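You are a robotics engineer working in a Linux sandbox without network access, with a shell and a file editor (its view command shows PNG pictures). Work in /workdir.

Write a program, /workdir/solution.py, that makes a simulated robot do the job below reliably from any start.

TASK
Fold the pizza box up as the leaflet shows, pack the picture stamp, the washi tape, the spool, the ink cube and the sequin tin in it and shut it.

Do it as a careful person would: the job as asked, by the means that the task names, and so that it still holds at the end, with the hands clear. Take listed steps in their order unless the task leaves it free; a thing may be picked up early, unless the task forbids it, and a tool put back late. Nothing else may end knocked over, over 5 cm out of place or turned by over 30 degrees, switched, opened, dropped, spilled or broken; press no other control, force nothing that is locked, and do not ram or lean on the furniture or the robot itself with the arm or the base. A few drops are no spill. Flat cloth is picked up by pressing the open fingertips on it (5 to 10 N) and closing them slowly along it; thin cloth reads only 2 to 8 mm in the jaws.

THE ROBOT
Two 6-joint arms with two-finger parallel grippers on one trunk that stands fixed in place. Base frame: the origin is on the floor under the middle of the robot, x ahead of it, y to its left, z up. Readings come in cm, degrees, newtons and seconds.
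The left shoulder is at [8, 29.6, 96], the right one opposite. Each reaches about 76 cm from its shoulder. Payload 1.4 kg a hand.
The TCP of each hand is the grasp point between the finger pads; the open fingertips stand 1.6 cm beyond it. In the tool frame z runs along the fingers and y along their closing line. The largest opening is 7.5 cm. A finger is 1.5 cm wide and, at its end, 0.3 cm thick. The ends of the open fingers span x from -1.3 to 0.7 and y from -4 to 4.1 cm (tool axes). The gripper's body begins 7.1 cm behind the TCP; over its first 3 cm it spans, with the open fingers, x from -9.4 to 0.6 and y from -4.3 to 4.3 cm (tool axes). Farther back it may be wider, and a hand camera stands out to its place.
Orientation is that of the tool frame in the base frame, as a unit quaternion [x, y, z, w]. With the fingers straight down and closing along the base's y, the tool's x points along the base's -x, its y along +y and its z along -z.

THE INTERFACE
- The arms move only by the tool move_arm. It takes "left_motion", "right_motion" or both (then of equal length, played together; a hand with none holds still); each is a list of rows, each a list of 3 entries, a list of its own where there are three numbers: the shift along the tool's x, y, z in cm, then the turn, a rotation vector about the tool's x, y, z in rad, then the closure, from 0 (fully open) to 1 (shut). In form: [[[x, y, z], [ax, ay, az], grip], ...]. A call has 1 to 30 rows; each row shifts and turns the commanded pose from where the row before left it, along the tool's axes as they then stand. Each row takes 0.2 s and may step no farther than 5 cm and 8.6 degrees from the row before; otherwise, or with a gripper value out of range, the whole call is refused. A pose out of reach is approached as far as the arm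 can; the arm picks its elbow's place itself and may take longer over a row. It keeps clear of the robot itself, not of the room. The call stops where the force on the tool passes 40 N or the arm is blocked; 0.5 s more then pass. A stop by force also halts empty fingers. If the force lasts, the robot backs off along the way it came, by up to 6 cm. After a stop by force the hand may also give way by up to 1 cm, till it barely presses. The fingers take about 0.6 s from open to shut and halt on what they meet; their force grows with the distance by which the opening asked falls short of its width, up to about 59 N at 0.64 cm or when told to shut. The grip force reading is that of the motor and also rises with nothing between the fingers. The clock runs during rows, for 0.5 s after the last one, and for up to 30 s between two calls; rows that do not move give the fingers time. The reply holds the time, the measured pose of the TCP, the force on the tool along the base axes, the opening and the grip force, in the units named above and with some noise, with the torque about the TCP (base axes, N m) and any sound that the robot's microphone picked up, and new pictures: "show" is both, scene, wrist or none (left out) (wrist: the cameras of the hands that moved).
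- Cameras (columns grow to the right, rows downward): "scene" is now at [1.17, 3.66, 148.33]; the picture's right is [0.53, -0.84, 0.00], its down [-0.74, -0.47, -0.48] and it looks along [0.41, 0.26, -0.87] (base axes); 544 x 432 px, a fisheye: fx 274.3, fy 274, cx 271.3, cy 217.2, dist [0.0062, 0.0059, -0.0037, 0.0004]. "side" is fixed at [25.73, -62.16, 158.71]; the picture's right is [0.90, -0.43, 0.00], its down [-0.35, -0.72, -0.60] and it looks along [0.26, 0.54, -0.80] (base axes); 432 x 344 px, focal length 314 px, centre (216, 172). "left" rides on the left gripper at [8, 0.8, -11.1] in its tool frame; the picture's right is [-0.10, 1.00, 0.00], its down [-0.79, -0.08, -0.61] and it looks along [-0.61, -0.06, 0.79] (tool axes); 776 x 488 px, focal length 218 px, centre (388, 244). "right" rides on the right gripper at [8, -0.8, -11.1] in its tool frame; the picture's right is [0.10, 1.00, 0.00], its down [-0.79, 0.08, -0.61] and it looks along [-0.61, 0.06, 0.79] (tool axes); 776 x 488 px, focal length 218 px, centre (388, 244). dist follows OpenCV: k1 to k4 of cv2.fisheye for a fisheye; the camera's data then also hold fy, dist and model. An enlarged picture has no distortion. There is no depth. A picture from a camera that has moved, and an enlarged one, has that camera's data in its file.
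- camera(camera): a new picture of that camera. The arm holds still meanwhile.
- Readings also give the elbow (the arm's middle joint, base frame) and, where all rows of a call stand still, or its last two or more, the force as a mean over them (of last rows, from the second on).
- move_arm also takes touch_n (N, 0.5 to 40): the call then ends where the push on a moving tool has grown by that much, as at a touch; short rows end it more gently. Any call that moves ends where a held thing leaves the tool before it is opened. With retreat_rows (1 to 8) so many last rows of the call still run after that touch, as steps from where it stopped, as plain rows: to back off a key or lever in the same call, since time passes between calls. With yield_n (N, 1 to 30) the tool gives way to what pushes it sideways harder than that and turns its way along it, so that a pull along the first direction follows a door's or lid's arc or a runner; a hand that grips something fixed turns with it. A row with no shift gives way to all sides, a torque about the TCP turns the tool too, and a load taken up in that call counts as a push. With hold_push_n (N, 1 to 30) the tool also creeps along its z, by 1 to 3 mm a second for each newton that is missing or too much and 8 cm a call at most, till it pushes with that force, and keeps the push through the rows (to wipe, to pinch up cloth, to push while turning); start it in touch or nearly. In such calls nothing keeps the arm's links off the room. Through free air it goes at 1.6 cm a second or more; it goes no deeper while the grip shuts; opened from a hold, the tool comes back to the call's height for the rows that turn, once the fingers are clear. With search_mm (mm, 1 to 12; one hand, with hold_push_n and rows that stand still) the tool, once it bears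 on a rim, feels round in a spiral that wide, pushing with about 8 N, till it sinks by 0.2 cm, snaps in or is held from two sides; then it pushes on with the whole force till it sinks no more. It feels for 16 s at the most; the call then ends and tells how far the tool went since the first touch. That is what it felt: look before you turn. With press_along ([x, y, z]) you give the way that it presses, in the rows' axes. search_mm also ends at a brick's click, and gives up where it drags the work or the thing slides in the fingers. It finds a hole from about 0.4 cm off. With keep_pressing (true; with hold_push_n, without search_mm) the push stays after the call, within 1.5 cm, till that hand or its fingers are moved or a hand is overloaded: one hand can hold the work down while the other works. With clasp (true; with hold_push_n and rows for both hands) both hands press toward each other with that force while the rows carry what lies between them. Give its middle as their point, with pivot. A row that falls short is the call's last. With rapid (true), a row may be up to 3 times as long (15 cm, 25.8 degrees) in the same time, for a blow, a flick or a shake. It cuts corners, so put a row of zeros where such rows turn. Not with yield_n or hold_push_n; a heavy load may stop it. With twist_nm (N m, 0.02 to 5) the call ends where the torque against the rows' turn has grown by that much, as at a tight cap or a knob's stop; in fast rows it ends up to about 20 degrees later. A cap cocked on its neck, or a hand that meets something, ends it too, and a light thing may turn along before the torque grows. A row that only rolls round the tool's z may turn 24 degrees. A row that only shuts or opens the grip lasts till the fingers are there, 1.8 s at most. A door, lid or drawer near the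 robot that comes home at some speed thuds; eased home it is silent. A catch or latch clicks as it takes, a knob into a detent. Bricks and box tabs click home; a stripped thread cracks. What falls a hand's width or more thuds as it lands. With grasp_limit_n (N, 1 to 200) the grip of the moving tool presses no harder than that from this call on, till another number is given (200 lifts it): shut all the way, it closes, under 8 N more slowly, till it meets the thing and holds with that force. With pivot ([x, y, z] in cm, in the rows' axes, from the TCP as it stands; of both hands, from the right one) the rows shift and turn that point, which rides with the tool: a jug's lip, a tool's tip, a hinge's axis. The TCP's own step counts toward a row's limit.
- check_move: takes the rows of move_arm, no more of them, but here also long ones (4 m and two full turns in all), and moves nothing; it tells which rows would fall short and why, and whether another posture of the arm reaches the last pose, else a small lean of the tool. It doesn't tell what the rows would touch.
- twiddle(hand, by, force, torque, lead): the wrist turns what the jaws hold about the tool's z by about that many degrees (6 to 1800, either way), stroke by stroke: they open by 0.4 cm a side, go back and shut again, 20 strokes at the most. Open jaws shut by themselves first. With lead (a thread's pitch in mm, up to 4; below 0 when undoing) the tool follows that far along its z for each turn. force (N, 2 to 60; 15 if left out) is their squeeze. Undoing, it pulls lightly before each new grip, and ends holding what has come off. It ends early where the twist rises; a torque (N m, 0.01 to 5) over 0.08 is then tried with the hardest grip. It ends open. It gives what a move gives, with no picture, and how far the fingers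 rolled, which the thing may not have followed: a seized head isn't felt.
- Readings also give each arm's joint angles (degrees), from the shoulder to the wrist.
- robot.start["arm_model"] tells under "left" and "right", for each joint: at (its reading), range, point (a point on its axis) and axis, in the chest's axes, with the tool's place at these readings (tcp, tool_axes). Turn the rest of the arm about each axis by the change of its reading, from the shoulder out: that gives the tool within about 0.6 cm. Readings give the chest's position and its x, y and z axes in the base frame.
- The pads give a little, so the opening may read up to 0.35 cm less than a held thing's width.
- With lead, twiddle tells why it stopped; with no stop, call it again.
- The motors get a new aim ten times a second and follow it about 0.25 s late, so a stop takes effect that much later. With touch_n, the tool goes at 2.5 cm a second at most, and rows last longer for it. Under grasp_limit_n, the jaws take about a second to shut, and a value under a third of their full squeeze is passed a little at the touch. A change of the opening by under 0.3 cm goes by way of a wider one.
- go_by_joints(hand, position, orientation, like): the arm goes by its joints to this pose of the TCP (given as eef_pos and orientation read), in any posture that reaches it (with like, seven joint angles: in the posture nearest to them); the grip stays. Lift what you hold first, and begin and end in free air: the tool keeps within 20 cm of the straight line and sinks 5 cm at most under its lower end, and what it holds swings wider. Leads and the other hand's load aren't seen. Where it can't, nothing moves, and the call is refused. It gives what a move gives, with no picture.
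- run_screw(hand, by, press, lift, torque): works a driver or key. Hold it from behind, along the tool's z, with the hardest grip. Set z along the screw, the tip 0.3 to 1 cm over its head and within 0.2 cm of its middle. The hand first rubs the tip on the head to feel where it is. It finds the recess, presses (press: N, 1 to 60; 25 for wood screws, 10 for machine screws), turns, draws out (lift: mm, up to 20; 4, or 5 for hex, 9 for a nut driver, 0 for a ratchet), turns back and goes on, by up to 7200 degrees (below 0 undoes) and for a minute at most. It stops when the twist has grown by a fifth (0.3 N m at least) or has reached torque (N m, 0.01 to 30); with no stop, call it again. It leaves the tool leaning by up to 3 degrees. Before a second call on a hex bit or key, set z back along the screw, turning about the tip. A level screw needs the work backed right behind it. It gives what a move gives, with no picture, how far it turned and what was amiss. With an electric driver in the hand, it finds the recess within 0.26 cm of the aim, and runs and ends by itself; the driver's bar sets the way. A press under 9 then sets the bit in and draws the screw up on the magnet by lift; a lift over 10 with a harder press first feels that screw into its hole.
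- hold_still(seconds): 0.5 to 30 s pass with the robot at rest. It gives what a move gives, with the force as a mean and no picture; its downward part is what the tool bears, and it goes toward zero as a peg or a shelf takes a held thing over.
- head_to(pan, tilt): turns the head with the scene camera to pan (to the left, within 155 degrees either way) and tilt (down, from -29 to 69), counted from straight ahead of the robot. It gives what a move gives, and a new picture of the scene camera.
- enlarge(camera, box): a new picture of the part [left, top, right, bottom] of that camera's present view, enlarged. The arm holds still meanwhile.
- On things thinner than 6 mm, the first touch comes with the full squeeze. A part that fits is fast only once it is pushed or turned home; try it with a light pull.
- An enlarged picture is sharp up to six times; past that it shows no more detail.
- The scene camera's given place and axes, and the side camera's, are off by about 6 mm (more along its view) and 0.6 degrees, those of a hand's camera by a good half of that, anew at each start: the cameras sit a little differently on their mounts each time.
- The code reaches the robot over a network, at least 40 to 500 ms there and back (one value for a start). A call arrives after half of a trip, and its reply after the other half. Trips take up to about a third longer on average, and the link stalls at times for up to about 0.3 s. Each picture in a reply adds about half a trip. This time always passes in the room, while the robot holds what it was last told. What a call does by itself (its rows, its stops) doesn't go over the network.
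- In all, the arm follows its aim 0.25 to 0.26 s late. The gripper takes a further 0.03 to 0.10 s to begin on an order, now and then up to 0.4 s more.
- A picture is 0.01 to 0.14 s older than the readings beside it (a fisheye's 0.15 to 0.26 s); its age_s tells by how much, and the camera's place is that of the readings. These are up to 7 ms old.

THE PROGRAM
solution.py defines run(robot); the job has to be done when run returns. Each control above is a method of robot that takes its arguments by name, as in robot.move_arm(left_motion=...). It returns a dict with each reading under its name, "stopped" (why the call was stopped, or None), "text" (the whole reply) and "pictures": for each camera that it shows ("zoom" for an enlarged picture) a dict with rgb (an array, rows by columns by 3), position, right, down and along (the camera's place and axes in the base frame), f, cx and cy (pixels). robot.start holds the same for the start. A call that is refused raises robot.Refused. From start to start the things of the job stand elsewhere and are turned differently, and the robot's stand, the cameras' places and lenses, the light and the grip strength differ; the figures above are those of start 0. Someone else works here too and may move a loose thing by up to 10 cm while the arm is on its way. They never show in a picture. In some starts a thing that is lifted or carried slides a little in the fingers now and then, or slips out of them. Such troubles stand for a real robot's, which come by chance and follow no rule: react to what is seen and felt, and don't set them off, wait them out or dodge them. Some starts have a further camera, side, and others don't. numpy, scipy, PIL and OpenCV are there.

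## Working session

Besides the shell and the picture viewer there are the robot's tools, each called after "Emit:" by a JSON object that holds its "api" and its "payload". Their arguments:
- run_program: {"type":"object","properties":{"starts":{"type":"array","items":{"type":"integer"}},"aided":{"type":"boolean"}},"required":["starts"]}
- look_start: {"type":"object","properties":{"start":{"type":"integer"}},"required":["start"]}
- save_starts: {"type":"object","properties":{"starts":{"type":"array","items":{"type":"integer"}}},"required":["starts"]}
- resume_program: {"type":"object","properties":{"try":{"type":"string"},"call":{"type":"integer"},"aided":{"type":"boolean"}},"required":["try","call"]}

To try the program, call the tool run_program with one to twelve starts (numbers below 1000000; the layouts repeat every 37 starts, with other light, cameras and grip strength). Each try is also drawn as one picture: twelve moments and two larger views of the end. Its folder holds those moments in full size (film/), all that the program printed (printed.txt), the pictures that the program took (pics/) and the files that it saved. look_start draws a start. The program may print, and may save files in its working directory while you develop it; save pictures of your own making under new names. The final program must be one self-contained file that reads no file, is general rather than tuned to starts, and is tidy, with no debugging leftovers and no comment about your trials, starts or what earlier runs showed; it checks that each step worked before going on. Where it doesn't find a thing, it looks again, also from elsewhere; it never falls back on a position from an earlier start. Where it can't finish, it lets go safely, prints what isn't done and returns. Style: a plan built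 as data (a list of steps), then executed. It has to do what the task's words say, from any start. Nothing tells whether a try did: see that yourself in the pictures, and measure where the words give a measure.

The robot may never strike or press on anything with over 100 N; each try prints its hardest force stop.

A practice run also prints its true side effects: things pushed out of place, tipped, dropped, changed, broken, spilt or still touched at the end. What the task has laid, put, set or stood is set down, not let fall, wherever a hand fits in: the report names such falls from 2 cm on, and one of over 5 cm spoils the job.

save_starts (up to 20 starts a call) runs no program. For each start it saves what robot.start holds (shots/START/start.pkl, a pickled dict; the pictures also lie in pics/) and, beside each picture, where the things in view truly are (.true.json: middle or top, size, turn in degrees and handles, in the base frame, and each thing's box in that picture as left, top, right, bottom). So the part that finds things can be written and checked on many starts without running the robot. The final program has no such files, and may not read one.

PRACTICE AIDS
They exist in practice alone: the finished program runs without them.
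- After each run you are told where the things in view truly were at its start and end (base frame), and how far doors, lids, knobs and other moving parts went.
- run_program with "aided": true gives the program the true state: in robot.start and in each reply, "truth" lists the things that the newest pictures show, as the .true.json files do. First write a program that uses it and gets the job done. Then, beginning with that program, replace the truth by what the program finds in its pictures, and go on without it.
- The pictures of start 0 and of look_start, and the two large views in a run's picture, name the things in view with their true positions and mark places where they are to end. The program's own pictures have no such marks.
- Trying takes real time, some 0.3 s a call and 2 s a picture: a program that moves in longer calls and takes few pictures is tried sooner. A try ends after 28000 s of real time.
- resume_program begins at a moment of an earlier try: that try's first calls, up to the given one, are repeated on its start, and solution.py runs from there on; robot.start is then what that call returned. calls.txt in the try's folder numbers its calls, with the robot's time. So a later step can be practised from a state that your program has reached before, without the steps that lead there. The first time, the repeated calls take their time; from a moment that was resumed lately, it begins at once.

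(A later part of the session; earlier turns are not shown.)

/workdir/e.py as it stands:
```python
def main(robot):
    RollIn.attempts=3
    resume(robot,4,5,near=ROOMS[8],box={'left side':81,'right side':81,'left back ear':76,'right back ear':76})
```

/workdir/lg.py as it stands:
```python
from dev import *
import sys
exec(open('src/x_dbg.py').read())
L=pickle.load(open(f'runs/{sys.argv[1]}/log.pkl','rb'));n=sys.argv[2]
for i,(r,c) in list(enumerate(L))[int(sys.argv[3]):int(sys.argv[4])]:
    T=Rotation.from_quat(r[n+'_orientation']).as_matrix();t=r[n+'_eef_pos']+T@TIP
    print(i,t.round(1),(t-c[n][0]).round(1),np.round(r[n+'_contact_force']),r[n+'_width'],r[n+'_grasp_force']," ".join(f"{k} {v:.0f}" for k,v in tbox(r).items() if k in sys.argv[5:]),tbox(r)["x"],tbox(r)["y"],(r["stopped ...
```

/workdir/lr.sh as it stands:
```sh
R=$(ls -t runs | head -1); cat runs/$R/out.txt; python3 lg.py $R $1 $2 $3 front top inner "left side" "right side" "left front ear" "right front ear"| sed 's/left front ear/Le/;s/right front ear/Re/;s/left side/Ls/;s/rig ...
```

```bash
cd /workdir && sh lr.sh left 8 68 | sed 's/Rs 0 //;s/Ls 0 //;s/36.3 -7.0//'
```

```text
 L0 c3/1 t391 r m0.8 x 36.3 y -7.0 yaw 170 front 48 inner 11 Rside 81 Rfear 79 Rbear 76 Lside 81 Lfear 76 Lbear 76
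 L3 c22/17 t425 l m0.8 front 54 top 14 inner 26 Lfear 79
 L4 c35/29 t449 l m0.9 inner 40
 L5 c48/41 t472 l m0.9 inner 50 Rfear 81 Lfear 81
TROUBLE the inner wall did not come right in 3 attempts
8 [36.5 0.6 80.8] [-0.2 -0.1 0.5] [-0. 1. 5.] 5.14 0.1 front 94 top 26 inner 29 Re 106 Le 104  
9 [36.4 0.2 80.2] [-0.3 -0.2 0.6] [-2. 3. 4.] 5.14 0.0 front 94 top 30 inner 34 Re 108 Le 107  
10 [36.4 0.2 79.8] [-0.2 -0.4 0.9] [-1. 0. 7.] 5.17 0.8 front 94 top 30 inner 38 Re 108 Le 108  
11 [36.5 0.3 79.8] [-0.3 -0.9 0.9] [ 6. -3. 5.] 3.13 1.1 front 94 top 31 inner 38 Re 107 Le 107  
12 [36.4 0.3 79.7] [-0.4 -1. 1.3] [ 3. -0. 12.] 3.14 2.0 front 94 top 31 inner 38 Re 107 Le 107  
13 [36.3 0.4 79.5] [-0.5 -1. 1.6] [-1. 5. 17.] 2.95 5.6 front 94 top 29 inner 46 Re 107 Le 107  
14 [36.4 0.4 79.4] [-0.5 -0.9 1.4] [ 1. 2. 13.] 2.94 5.0 front 94 top 29 inner 51 Re 107 Le 108  
15 [36.1 0.6 87.4] [-0.3 0.2 0. ] [-0. 1. -3.] 6.47 0.1 front 54 top 14 inner 26 Re 79 Le 79  
16 [36.8 2.3 88.2] [-0.2 0.1 0.2] [-0. 0. -0.] 7.46 0.2 front 54 top 14 inner 26 Re 79 Le 79  
17 [38.2 9.3 82.2] [-0. 0.1 0.2] [-4. 2. 2.] 5.18 0.1 front 54 top 14 inner 26 Re 79 Le 79  
18 [37. 2.5 82.1] [-0.1 0.1 0.3] [-6. 4. 0.] 5.18 0.1 front 82 top 18 inner 31 Re 87 Le 87  
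19 [36.8 1.9 81.3] [-0.1 0.1 0.4] [0. 1. 3.] 5.18 0.2 front 83 top 22 inner 38 Re 88 Le 88  
20 [36.7 1.3 80.6] [-0.2 -0.1 0.5] [-2. 2. 4.] 5.2 0.0 front 86 top 24 inner 43 Re 88 Le 89  
21 [36.7 1. 80. ] [-0.2 -0.5 0.8] [-1. -0. 5.] 5.2 1.0 front 87 top 24 inner 50 Re 91 Le 92  
22 [36.6 0.7 79.8] [-0.2 -0.7 0.8] [ 6. -3. 4.] 3.15 2.1 front 89 top 24 inner 53 Re 94 Le 95  
23 [36.6 0.7 79.6] [-0.3 -0.7 1.2] [-1. 0. 8.] 3.2 3.3 front 90 top 24 inner 54 Re 95 Le 95  
24 [36.5 0.7 79.3] [-0.3 -0.8 1.2] [-2. 3. 9.] 2.94 5.0 front 92 top 21 inner 67 Re 97 Le 98  
25 [36.5 0.8 79.2] [-0.4 -0.8 1.6] [-0. 5. 17.] 2.58 3.1 front 92 top 21 inner 71 Re 97 Le 98  
26 [36.5 0.8 79.2] [-0.4 -0.8 1.5] [-0. 2. 18.] 2.58 3.3 front 92 top 23 inner 71 Re 97 Le 98  
27 [36.5 0.9 87.5] [-0. 0.1 0.3] [-1. 0. -3.] 6.52 0.0 front 54 top 14 inner 40 Re 80 Le 80  
28 [36.9 2.4 88.4] [-0.1 0.1 0.4] [-3. 4. -2.] 7.51 0.0 front 54 top 14 inner 40 Re 80 Le 80  
29 [37.8 8. 82.5] [-0.1 -0. 0.4] [-0. -0. 2.] 5.19 0.1 front 54 top 14 inner 40 Re 80 Le 80  
30 [36.7 2. 81.5] [-0.1 0.1 0.3] [-3. 2. 1.] 5.19 0.1 front 79 top 17 inner 47 Re 87 Le 87  
31 [36.6 1.6 80.7] [-0.1 0.1 0.5] [0. 0. 4.] 5.19 0.2 front 78 top 21 inner 57 Re 86 Le 86  
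32 [36.7 1.4 79.8] [-0.1 -0.1 0.6] [0. 0. 3.] 5.22 0.1 front 77 top 24 inner 65 Re 86 Le 86  
33 [36.5 1.1 79.6] [-0.2 -0.1 0.6] [-2. 1. 6.] 3.34 1.7 front 83 top 23 inner 66 Re 88 Le 89  
34 [36.5 0.9 79.3] [-0.2 -0.3 0.8] [ 1. -0. 6.] 3.16 2.5 front 88 top 20 inner 70 Re 93 Le 94  
35 [36.5 0.6 79.1] [-0.2 -0.7 1. ] [ 4. -0. 10.] 3.02 8.6 front 92 top 20 inner 73 Re 99 Le 99  
36 [36.4 0.8 79.2] [-0.3 -0.6 1.5] [ 4. 3. 17.] 2.68 9.0 front 92 top 17 inner 78 Re 98 Le 99  
37 [36.4 0.9 79.2] [-0.4 -0.7 1.8] [ 2. 4. 23.] 2.47 19.4 front 92 top 14 inner 83 Re 98 Le 98  
38 [36.5 1.1 79.1] [-0.3 -0.5 1.7] [ 1. 2. 22.] 2.18 4.9 front 91 top 17 inner 88 Re 96 Le 97  
39 [36.2 1.3 87.1] [-0.3 0.3 0. ] [ 0. 1. -2.] 6.53 0.0 front 53 top 14 inner 50 Re 81 Le 81  
40 [36.7 2.3 88.4] [-0.2 0.1 0.4] [-4. 4. -0.] 7.5 0.0 front 53 top 14 inner 50 Re 81 Le 81  
```

```bash
cd /workdir && ls && wc -l src/*.py e0.py e.py sim.py
```

```text
__pycache__
data.pkl
dev.py
dv.py
e.py
e0.py
e1.py
e1_027.py
e_019.py
e_024.py
f_fold_036.py
kin.py
lg.py
lib0.py
log.pkl
lr.sh
mk.sh
mont.py
pics
runs
shots
sim.py
solution.py
src
start0
t1.py
t2.py
tt.py
v.py
vis.py
   79 src/a_geom.py
  117 src/b_model.py
   97 src/c_fit.py
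  199 src/d_arm.py
  212 src/e_reach.py
  255 src/f_fold.py
  158 src/w_main.py
   29 src/x_dbg.py
   67 e0.py
    3 e.py
   38 sim.py
 1254 total
```

```bash
cd /workdir && cat src/a_geom.py src/b_model.py src/d_arm.py
```

```text
from collections import namedtuple
from itertools import product

import cv2
import numpy as np
from scipy.spatial.transform import Rotation

# Geometry. Lengths are in cm, angles in degrees.

X, Y, Z = np.eye(3)
DOWN = np.diag([-1.0, 1.0, -1.0])
TABLE = 74.0
CARD = 0.28
BOARD = np.array([15.0, 27.0])
BOARD_TOP = TABLE + 0.8


def vec(*numbers):
    return np.array(numbers, float)


def sin(angle):
    return np.sin(np.radians(angle))


def cos(angle):
    return np.cos(np.radians(angle))


def wrap(angle):
    return (angle + 180) % 360 - 180


def heading(v):
    return float(np.degrees(np.arctan2(v[1], v[0])))


def toward(angle):
    return vec(cos(angle), sin(angle), 0)


def unit(v):
    return v / (np.linalg.norm(v, axis=-1, keepdims=True) + 1e-12)


def spin(turn):
    """Rotation matrix of a rotation vector given in degrees."""
    return cv2.Rodrigues(np.radians(np.asarray(turn, float)))[0]


def unspin(matrix):
    return np.degrees(Rotation.from_matrix(matrix).as_rotvec())


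def project(pic, points):
    d = np.asarray(points, float) - pic["position"]
    x, y, z = d @ pic["right"], d @ pic["down"], d @ pic["along"]
    if pic.get("model") == "fisheye":
        r = np.hypot(x, y) + 1e-9
        t = np.arctan2(r, z)
        s = t * (1 + sum(k * t ** (2 * i + 2) for i, k in enumerate(pic["dist"]))) / r
        return np.stack([pic["cx"] + pic["f"] * x * s, pic["cy"] + pic["fy"] * y * s], -1)
    z = np.maximum(z, 1e-3)
    return np.stack([pic["cx"] + pic["f"] * x / z, pic["cy"] + pic["f"] * y / z], -1)


def sample(image, uv):
    uv = np.clip(uv, -1e4, 1e4).astype(np.float32)
    return cv2.remap(image, uv[..., 0], uv[..., 1], cv2.INTER_LINEAR)


def shifted(pic, about, error):
    """The picture with its camera shifted by error[:3] and turned about a point by error[3:]."""
    turn = spin(error[3:])
    out = dict(pic, position=about + error[:3] + turn @ (pic["position"] - about))
    out.update({axis: turn @ pic[axis] for axis in ("right", "down", "along")})
    return out


# The box. In its own frame the origin is under the middle of the floor and y points to the lid.


def mirrored(half):
    return half + [(-x, y) for x, y in reversed(half)]


def cut_blank():
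    """Each panel as name: (parent, a point of its crease, direction away from it, outline)."""
    panels = {
        "floor": (None, (0, 0), (0, 1), mirrored([(8.15, -8.65), (8.15, 8.67)])),
        "front": ("floor", (0, -8.65), (0, -1), mirrored([(8.22, -13.78), (8.22, -8.65)])),
        "top": ("front", (0, -13.78), (0, -1), mirrored([(7.85, -14.44), (7.85, -13.78)])),
        "inner": ("top", (0, -14.44), (0, -1), mirrored([(7.55, -19.35), (7.85, -14.44)])),
        "back": ("floor", (0, 8.67), (0, 1), mirrored([(8.17, 8.67), (8.17, 13.78)])),
        "lid": ("back", (0, 13.78), (0, 1), mirrored([(7.69, 13.78), (7.69, 30.07)])),
        "flap": ("lid", (0, 30.07), (0, 1), mirrored([(7.15, 30.07), (6.0, 34.25)])),
    }
    right = {
        "side": ("floor", (8.15, 0), (1, 0), [(8.15, -8.31), (13.28, -8.31), (13.28, 8.31), (8.15, 8.31)]),
        "front ear": ("side", (10.8, -8.31), (0, -1),
                      [(8.55, -14.25), (12.12, -14.25), (13.08, -12.4), (13.08, -8.31), (8.55, -8.31)]),
        "back ear": ("side", (10.8, 8.31), (0, 1),
                     [(8.55, 8.31), (13.08, 8.31), (13.08, 12.25), (12.12, 14.15), (8.55, 14.15)]),
        "wing": ("lid", (7.69, 23.4), (1, 0),
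                 [(7.69, 14.45), (8.5, 14.65), (9.5, 15.35), (10.6, 16.6), (11.97, 19.1), (11.97, 27.75),
                  (7.69, 29.3)]),
    }
    for prefix, s in (("right ", 1), ("left ", -1)):
        for name, (parent, at, out, outline) in right.items():
            panels[prefix + name] = (prefix + parent if parent in right else parent, (s * at[0], at[1]),
                                     (s * out[0], out[1]), [(s * x, y) for x, y in outline[::s]])
    return {name: (parent, vec(*at, CARD / 2), vec(*out, 0), np.array(outline))
            for name, (parent, at, out, outline) in panels.items()}


PANELS = cut_blank()
NAMES = list(PANELS)
CREASES = NAMES[1:]


def inside(outline, xy, margin=0.0):
    along = unit(np.roll(outline, -1, 0) - outline)
    outward = np.c_[along[:, 1], -along[:, 0]]
    return (xy @ outward.T - (outline * outward).sum(1) < margin).all(-1)


def edge_marks():
    """Points along all edges: place, outward direction, panel, and the panel beyond it or -1."""
    marks = []
    for i, name in enumerate(NAMES):
        outline = PANELS[name][3]
        edges = list(zip(outline, np.roll(outline, -1, 0)))
        if name == "floor":
            for x in (-6.35, 2.7):
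                slot = np.array([(x, -8.28), (x, -7.78), (x + 3.65, -7.78), (x + 3.65, -8.28)])
                edges += list(zip(slot, np.roll(slot, -1, 0)))
        for a, b in edges:
            count = max(1, int(np.linalg.norm(b - a) / 0.6))
            out = unit(vec(b[1] - a[1], a[0] - b[0]))
            for t in (np.arange(count) + 0.5) / count:
                p = a + t * (b - a)
                beyond = [j for j, n in enumerate(NAMES) if j != i and inside(PANELS[n][3], p + 0.1 * out)]
                marks.append((vec(*p, CARD / 2), vec(*out, 0), i, beyond[0] if beyond else -1))
    return [np.array(column) for column in zip(*marks)]


MARK_AT, MARK_OUT, MARK_PANEL, MARK_BEYOND = edge_marks()


class Box(dict):
    """The box's place (x, y, yaw) and the angle of each crease."""

    def but(self, changes):
        return Box({**self, **changes})

    def frames(self):
        """For each panel, the turn and shift that take its points from the flat blank to the room."""
        frames = {"floor": (spin(Z * self["yaw"]), vec(self["x"], self["y"], TABLE))}
        for name in CREASES:
            parent, at, out, _ = PANELS[name]
            turn, shift = frames[parent]
            fold = spin(vec(out[1], -out[0], 0) * self[name])
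            frames[name] = (turn @ fold, shift + turn @ (at - fold @ at))
        return frames

    def point(self, x, y, z=0.0, panel="floor"):
        turn, shift = self.frames()[panel]
        return turn @ vec(x, y, z) + shift

    def way(self, x, y, z=0.0, panel="floor"):
        return self.frames()[panel][0] @ vec(x, y, z)

    def local(self, point):
        turn, shift = self.frames()["floor"]
        return (point - shift) @ turn

    def carry(self, flat, panels):
        turns, shifts = (np.array(column)[panels] for column in zip(*self.frames().values()))
        return np.einsum("nij,nj->ni", turns, flat) + shifts

    def crossings(self, eye, points, margin=0.0):
        """How far beyond each point the ray from the eye meets each panel; nan where it misses."""
        rays = points - eye
        found = []
        for name, (turn, shift) in self.frames().items():
            e, d = (eye - shift) @ turn, rays @ turn
            t = (CARD / 2 - e[2]) / (d[:, 2] + 1e-12)
            hit = inside(PANELS[name][3], e[:2] + t[:, None] * d[:, :2], margin) & (t > 0)
            found.append(np.where(hit, (t - 1) * np.linalg.norm(rays, axis=1), np.nan))
        return np.array(found).T


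def flat_box(x, y, yaw):
    return Box(x=x, y=y, yaw=yaw, **{name: 0.0 for name in CREASES})


# The arms. A pose is that of the point midway between the fingertips.

TIP = vec(0, 0, 1.6)
CAMERA = vec(8.5, 0, -13)
WIDEST = 7.5
JOINTS = [0, 1, 3, 4, 5, 6]
STIFFNESS = vec(250, 280, 300, 20, 17, 12)  # N m per radian


class Trouble(Exception):
    """A step could not be done."""


def hand_turn(yaw, lean=0.0, lean_to=0.0):
    """Fingers down and the hand's back facing yaw, then leant so that the tips lead toward lean_to."""
    return spin(np.cross(toward(lean_to), Z) * lean) @ spin(Z * yaw) @ DOWN


class Arm:
    """One arm: its kinematics, its last command, and how far it truly lies from its readings."""

    def __init__(self, name, start):
        model = start["arm_model"][name]
        self.name = name
        self.zero, self.range, self.axes = (np.array(model[k])[JOINTS] for k in ("at", "range", "axis"))
        self.pivots = np.array(model["point"])[JOINTS] + start["chest position"]
        self.zero_turn = Rotation.from_matrix(np.array(model["tool_axes"]).T).as_matrix()
        self.zero_tip = np.array(model["tcp"]) + start["chest position"] + self.zero_turn @ TIP
        wrist = self.pivots[5] + self.axes[5] * ((self.pivots[4] - self.pivots[5]) @ self.axes[5])
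        self.wrist = (wrist - self.zero_tip) @ self.zero_turn
        self.links = np.diff(np.vstack([self.pivots[:4], wrist]) @ (toward(self.bearing(wrist)) + 1j * Z))
        self.zero_posture = self.posture(self.zero_tip, self.zero_turn)
        self.signs = np.sign(wrap(self.posture(*self.forward(self.zero + 1)[:2]) - self.zero_posture))
        self.error = np.zeros(6)
        self.mount = np.zeros(3)
        self.read(start)
        self.command = (self.tip, self.turn, self.width)

    def read(self, reply):
        self.turn = Rotation.from_quat(reply[self.name + "_orientation"]).as_matrix()
        self.tip = reply[self.name + "_eef_pos"] + self.turn @ TIP
        self.width = reply[self.name + "_width"]
        self.squeeze = reply[self.name + "_grasp_force"]
        self.force = np.array(reply[self.name + "_contact_force"])
        self.joints = np.array(reply[self.name + "_joint angles"])[JOINTS]

    def true(self, tip, turn):
        return tip + self.error[:3], spin(self.error[3:]) @ turn

    def as_read(self, tip, turn):
        return tip - self.error[:3], spin(-self.error[3:]) @ turn

    def bearing(self, point):
        return heading(point - self.pivots[0])

    def forward(self, joints):
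        turn, shift, pivots, axes = np.eye(3), np.zeros(3), [], []
        for pivot, axis, change in zip(self.pivots, self.axes, joints - self.zero):
            pivots.append(turn @ pivot + shift)
            axes.append(turn @ axis)
            step = spin(axes[-1] * change)
            turn, shift = step @ turn, step @ (shift - pivots[-1]) + pivots[-1]
        return turn @ self.zero_tip + shift, turn @ self.zero_turn, np.array(pivots), np.array(axes)

    def posture(self, tip, turn):
        """The six angles that the links make at given poses; nan where these are out of reach."""
        wrist = tip + turn @ self.wrist - self.pivots[0]
        out = unit(wrist * (1, 1, 0))
        across, fingers = np.cross(Z, out), turn[..., 2]
        hand = np.angle((fingers * out).sum(-1) + 1j * fingers[..., 2])
        shoulder, upper, fore, last = self.links
        span = (wrist * out).sum(-1) + 1j * wrist[..., 2] - shoulder - abs(last) * np.exp(1j * hand)
        bend = (abs(span) ** 2 - abs(upper) ** 2 - abs(fore) ** 2) / (2 * abs(upper * fore))
        elbow = -np.arccos(np.where(abs(bend) < 1, bend, np.nan))
        rise = np.angle(span / (abs(upper) + abs(fore) * np.exp(1j * np.nan_to_num(elbow))))
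        axle = np.cross(fingers, across)
        roll = np.arctan2((axle * turn[..., 1]).sum(-1), (axle * turn[..., 0]).sum(-1))
        return np.degrees(np.stack([np.arctan2(out[..., 1], out[..., 0]), rise, elbow, hand - rise - elbow,
                                    np.arcsin((fingers * across).sum(-1).clip(-1, 1)), roll], -1))

    def solve(self, tip, turn):
        """Joint angles for poses, and their least distance from a limit (below 0: out of reach)."""
        middle = self.range.mean(1)
        joints = middle + wrap(self.zero + self.signs * (self.posture(tip, turn) - self.zero_posture) - middle)
        margin = (self.range[:, 1] - middle - abs(joints - middle) - (0, 0, 15, 0, 0, 0)).min(-1)
        from_trunk = np.minimum((tip + turn @ self.wrist)[..., 0] - 23, (tip + turn @ CAMERA)[..., 0] - 16)
        return joints, np.nan_to_num(np.minimum(margin, 8 * from_trunk), nan=-60.0)

    def raised(self, pose, height):
        """The pose lifted to at least this height, leant outward as far as the wrist needs for that."""
        tip = pose[0] + Z * max(0, height - pose[0][2])
        turns = [spin(np.cross(toward(self.bearing(tip)), Z) * lean) @ pose[1] for lean in range(0, 50, 7)]
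        return tip, next((turn for turn in turns if self.solve(*self.as_read(tip, turn))[1] > 1), pose[1]), pose[2]

    def pressing(self, pose, force, point=None):
        """The pose to command so that the soft arm rests at the given one, pushing at a point."""
        tip, turn, width = pose
        joints, margin = self.solve(tip, turn)
        _, _, pivots, axes = self.forward(joints if margin > -20 else self.joints)
        give = np.cross(axes, (tip if point is None else point) - pivots) @ force / 100 / STIFFNESS
        return tip + give @ np.cross(axes, tip - pivots), spin(np.degrees(give @ axes)) @ turn, width

    def view(self, pic):
        return dict(pic, position=pic["position"] + self.turn @ self.mount)


def ray(pic, u, v):
    return unit(pic["along"] + (pic["right"] * (u - pic["cx"]) + pic["down"] * (v - pic["cy"])) / pic["f"])


def find_mount(arm, pic):
    """How far the hand's camera sits from its given place, from where the open fingertips show."""
    grey = cv2.GaussianBlur(pic["rgb"].max(2), (0, 0), 1.2)
    scale = pic["f"] / 14.6
    corners = [arm.tip + arm.turn @ vec(0.55, y, -0.05) for y in (-3.92, 3.92)]
    rays = []
    for corner in corners:
        u, v = project(pic, corner)
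        left, top = max(0, int(u - 1.2 * scale)), max(0, int(v - 1.2 * scale))
        patch = grey[top:int(v + 1.6 * scale), left:int(u + 1.2 * scale)]
        dark = patch < (np.percentile(patch, 3) + np.percentile(patch, 65)) / 2
        _, labels, stats, _ = cv2.connectedComponentsWithStats(
            cv2.morphologyEx(dark.astype(np.uint8), cv2.MORPH_OPEN, np.ones((5, 5))))
        if len(stats) < 2:
            return None
        rows, columns = np.nonzero(labels == 1 + stats[1:, 4].argmax())
        rays.append(ray(pic, left + columns[rows < rows.min() + 0.08 * scale].mean(), top + rows.min() - 1))
    depths = np.linalg.lstsq(np.c_[-rays[0], rays[1]], corners[1] - corners[0], rcond=None)[0]
    eyes = [corner - depth * r for corner, depth, r in zip(corners, depths, rays)]
    mount = arm.turn.T @ (np.mean(eyes, 0) - pic["position"])
    return mount if np.linalg.norm(eyes[0] - eyes[1]) < 0.2 and np.linalg.norm(mount) < 1.5 else None


class Body:
    """The robot's moves, in true poses."""

    def __init__(self, robot):
        self.robot = robot
        self.left, self.right = self.arms = [Arm(name, robot.start) for name in ("left", "right")]
        self.reply = robot.start

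    def note(self, reply):
        self.reply = reply
        for arm in self.arms:
            arm.read(reply)

    def move_both(self, paths, pace=3.0, swing=8.0, **options):
        """Moves arms through their lists of (tip, turn, opening), pace cm and swing degrees to a row."""
        rows = {arm: [] for arm in paths}
        for poses in zip(*paths.values()):
            goals = {arm: (*arm.as_read(tip, turn), width) for arm, (tip, turn, width) in zip(paths, poses)}
            legs = {arm: (goal[0] - arm.command[0], unspin(arm.command[1].T @ goal[1])) for arm, goal in goals.items()}
            count = int(max(max(np.linalg.norm(s) / pace, np.linalg.norm(t) / swing) for s, t in legs.values())) + 1
            for arm, (shift, turning) in legs.items():
                _, turn, width = arm.command
                step = spin(turning / count)
                for opening in np.linspace(width, goals[arm][2], count + 1)[1:]:
                    rows[arm].append([(turn.T @ shift / count + TIP - step @ TIP).tolist(),
                                      np.radians(turning / count).tolist(),
                                      float(np.clip(1 - opening / WIDEST, 0, 1))])
                    turn = turn @ step
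                arm.command = goals[arm]
        for first in range(0, max(map(len, rows.values())), 30):
            self.note(self.robot.move_arm(
                **{arm.name + "_motion": rows[arm][first:first + 30] for arm in rows}, **options))
            if self.reply["stopped"] or "out of reach" in self.reply["text"]:
                for arm in rows:
                    arm.command = (arm.tip, arm.turn, arm.command[2])
                return False
        return True

    def move(self, arm, *poses, **options):
        return self.move_both({arm: poses}, **options)

    def wait(self, seconds):
        self.note(self.robot.hold_still(seconds=seconds))

    def nudge(self, arm, pose):
        """A slow step that allows for how far the arm trails; tells whether it got near."""
        trail = Z * np.clip(arm.tip - arm.command[0], -0.6, 0.6)
        moved = self.move(arm, (pose[0] - 0.8 * trail, *pose[1:]), pace=0.4)
        return moved and np.linalg.norm(arm.tip - arm.command[0]) < 1.8

    def travel(self, arm, pose, height=TABLE + 9):
        """Goes up to a safe height, over by the joints' own way, and down to the pose."""
        here = (*arm.true(*arm.command[:2]), arm.command[2])
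        rise, drop = arm.raised(here, height), arm.raised(pose, height)
        (first, ok), (last, _) = (arm.solve(*arm.as_read(*end[:2])) for end in (rise, drop))
        first = first if ok > -5 else arm.joints
        way = []
        for share in np.linspace(0, 1, int(np.nan_to_num(np.abs(last - first).max()) / 24) + 2)[1:-1]:
            way.append(arm.raised((*arm.true(*arm.forward(first + share * (last - first))[:2]), pose[2]), height))
        arrived = self.move(arm, rise, *way, drop, pose, pace=4.5)
        if np.linalg.norm(arm.tip - arm.command[0]) > 0.6 or np.linalg.norm(unspin(arm.turn.T @ arm.command[1])) > 2:
            arm.command = (arm.tip, arm.turn, arm.command[2])
            arrived = self.move(arm, pose)
        return arrived
```

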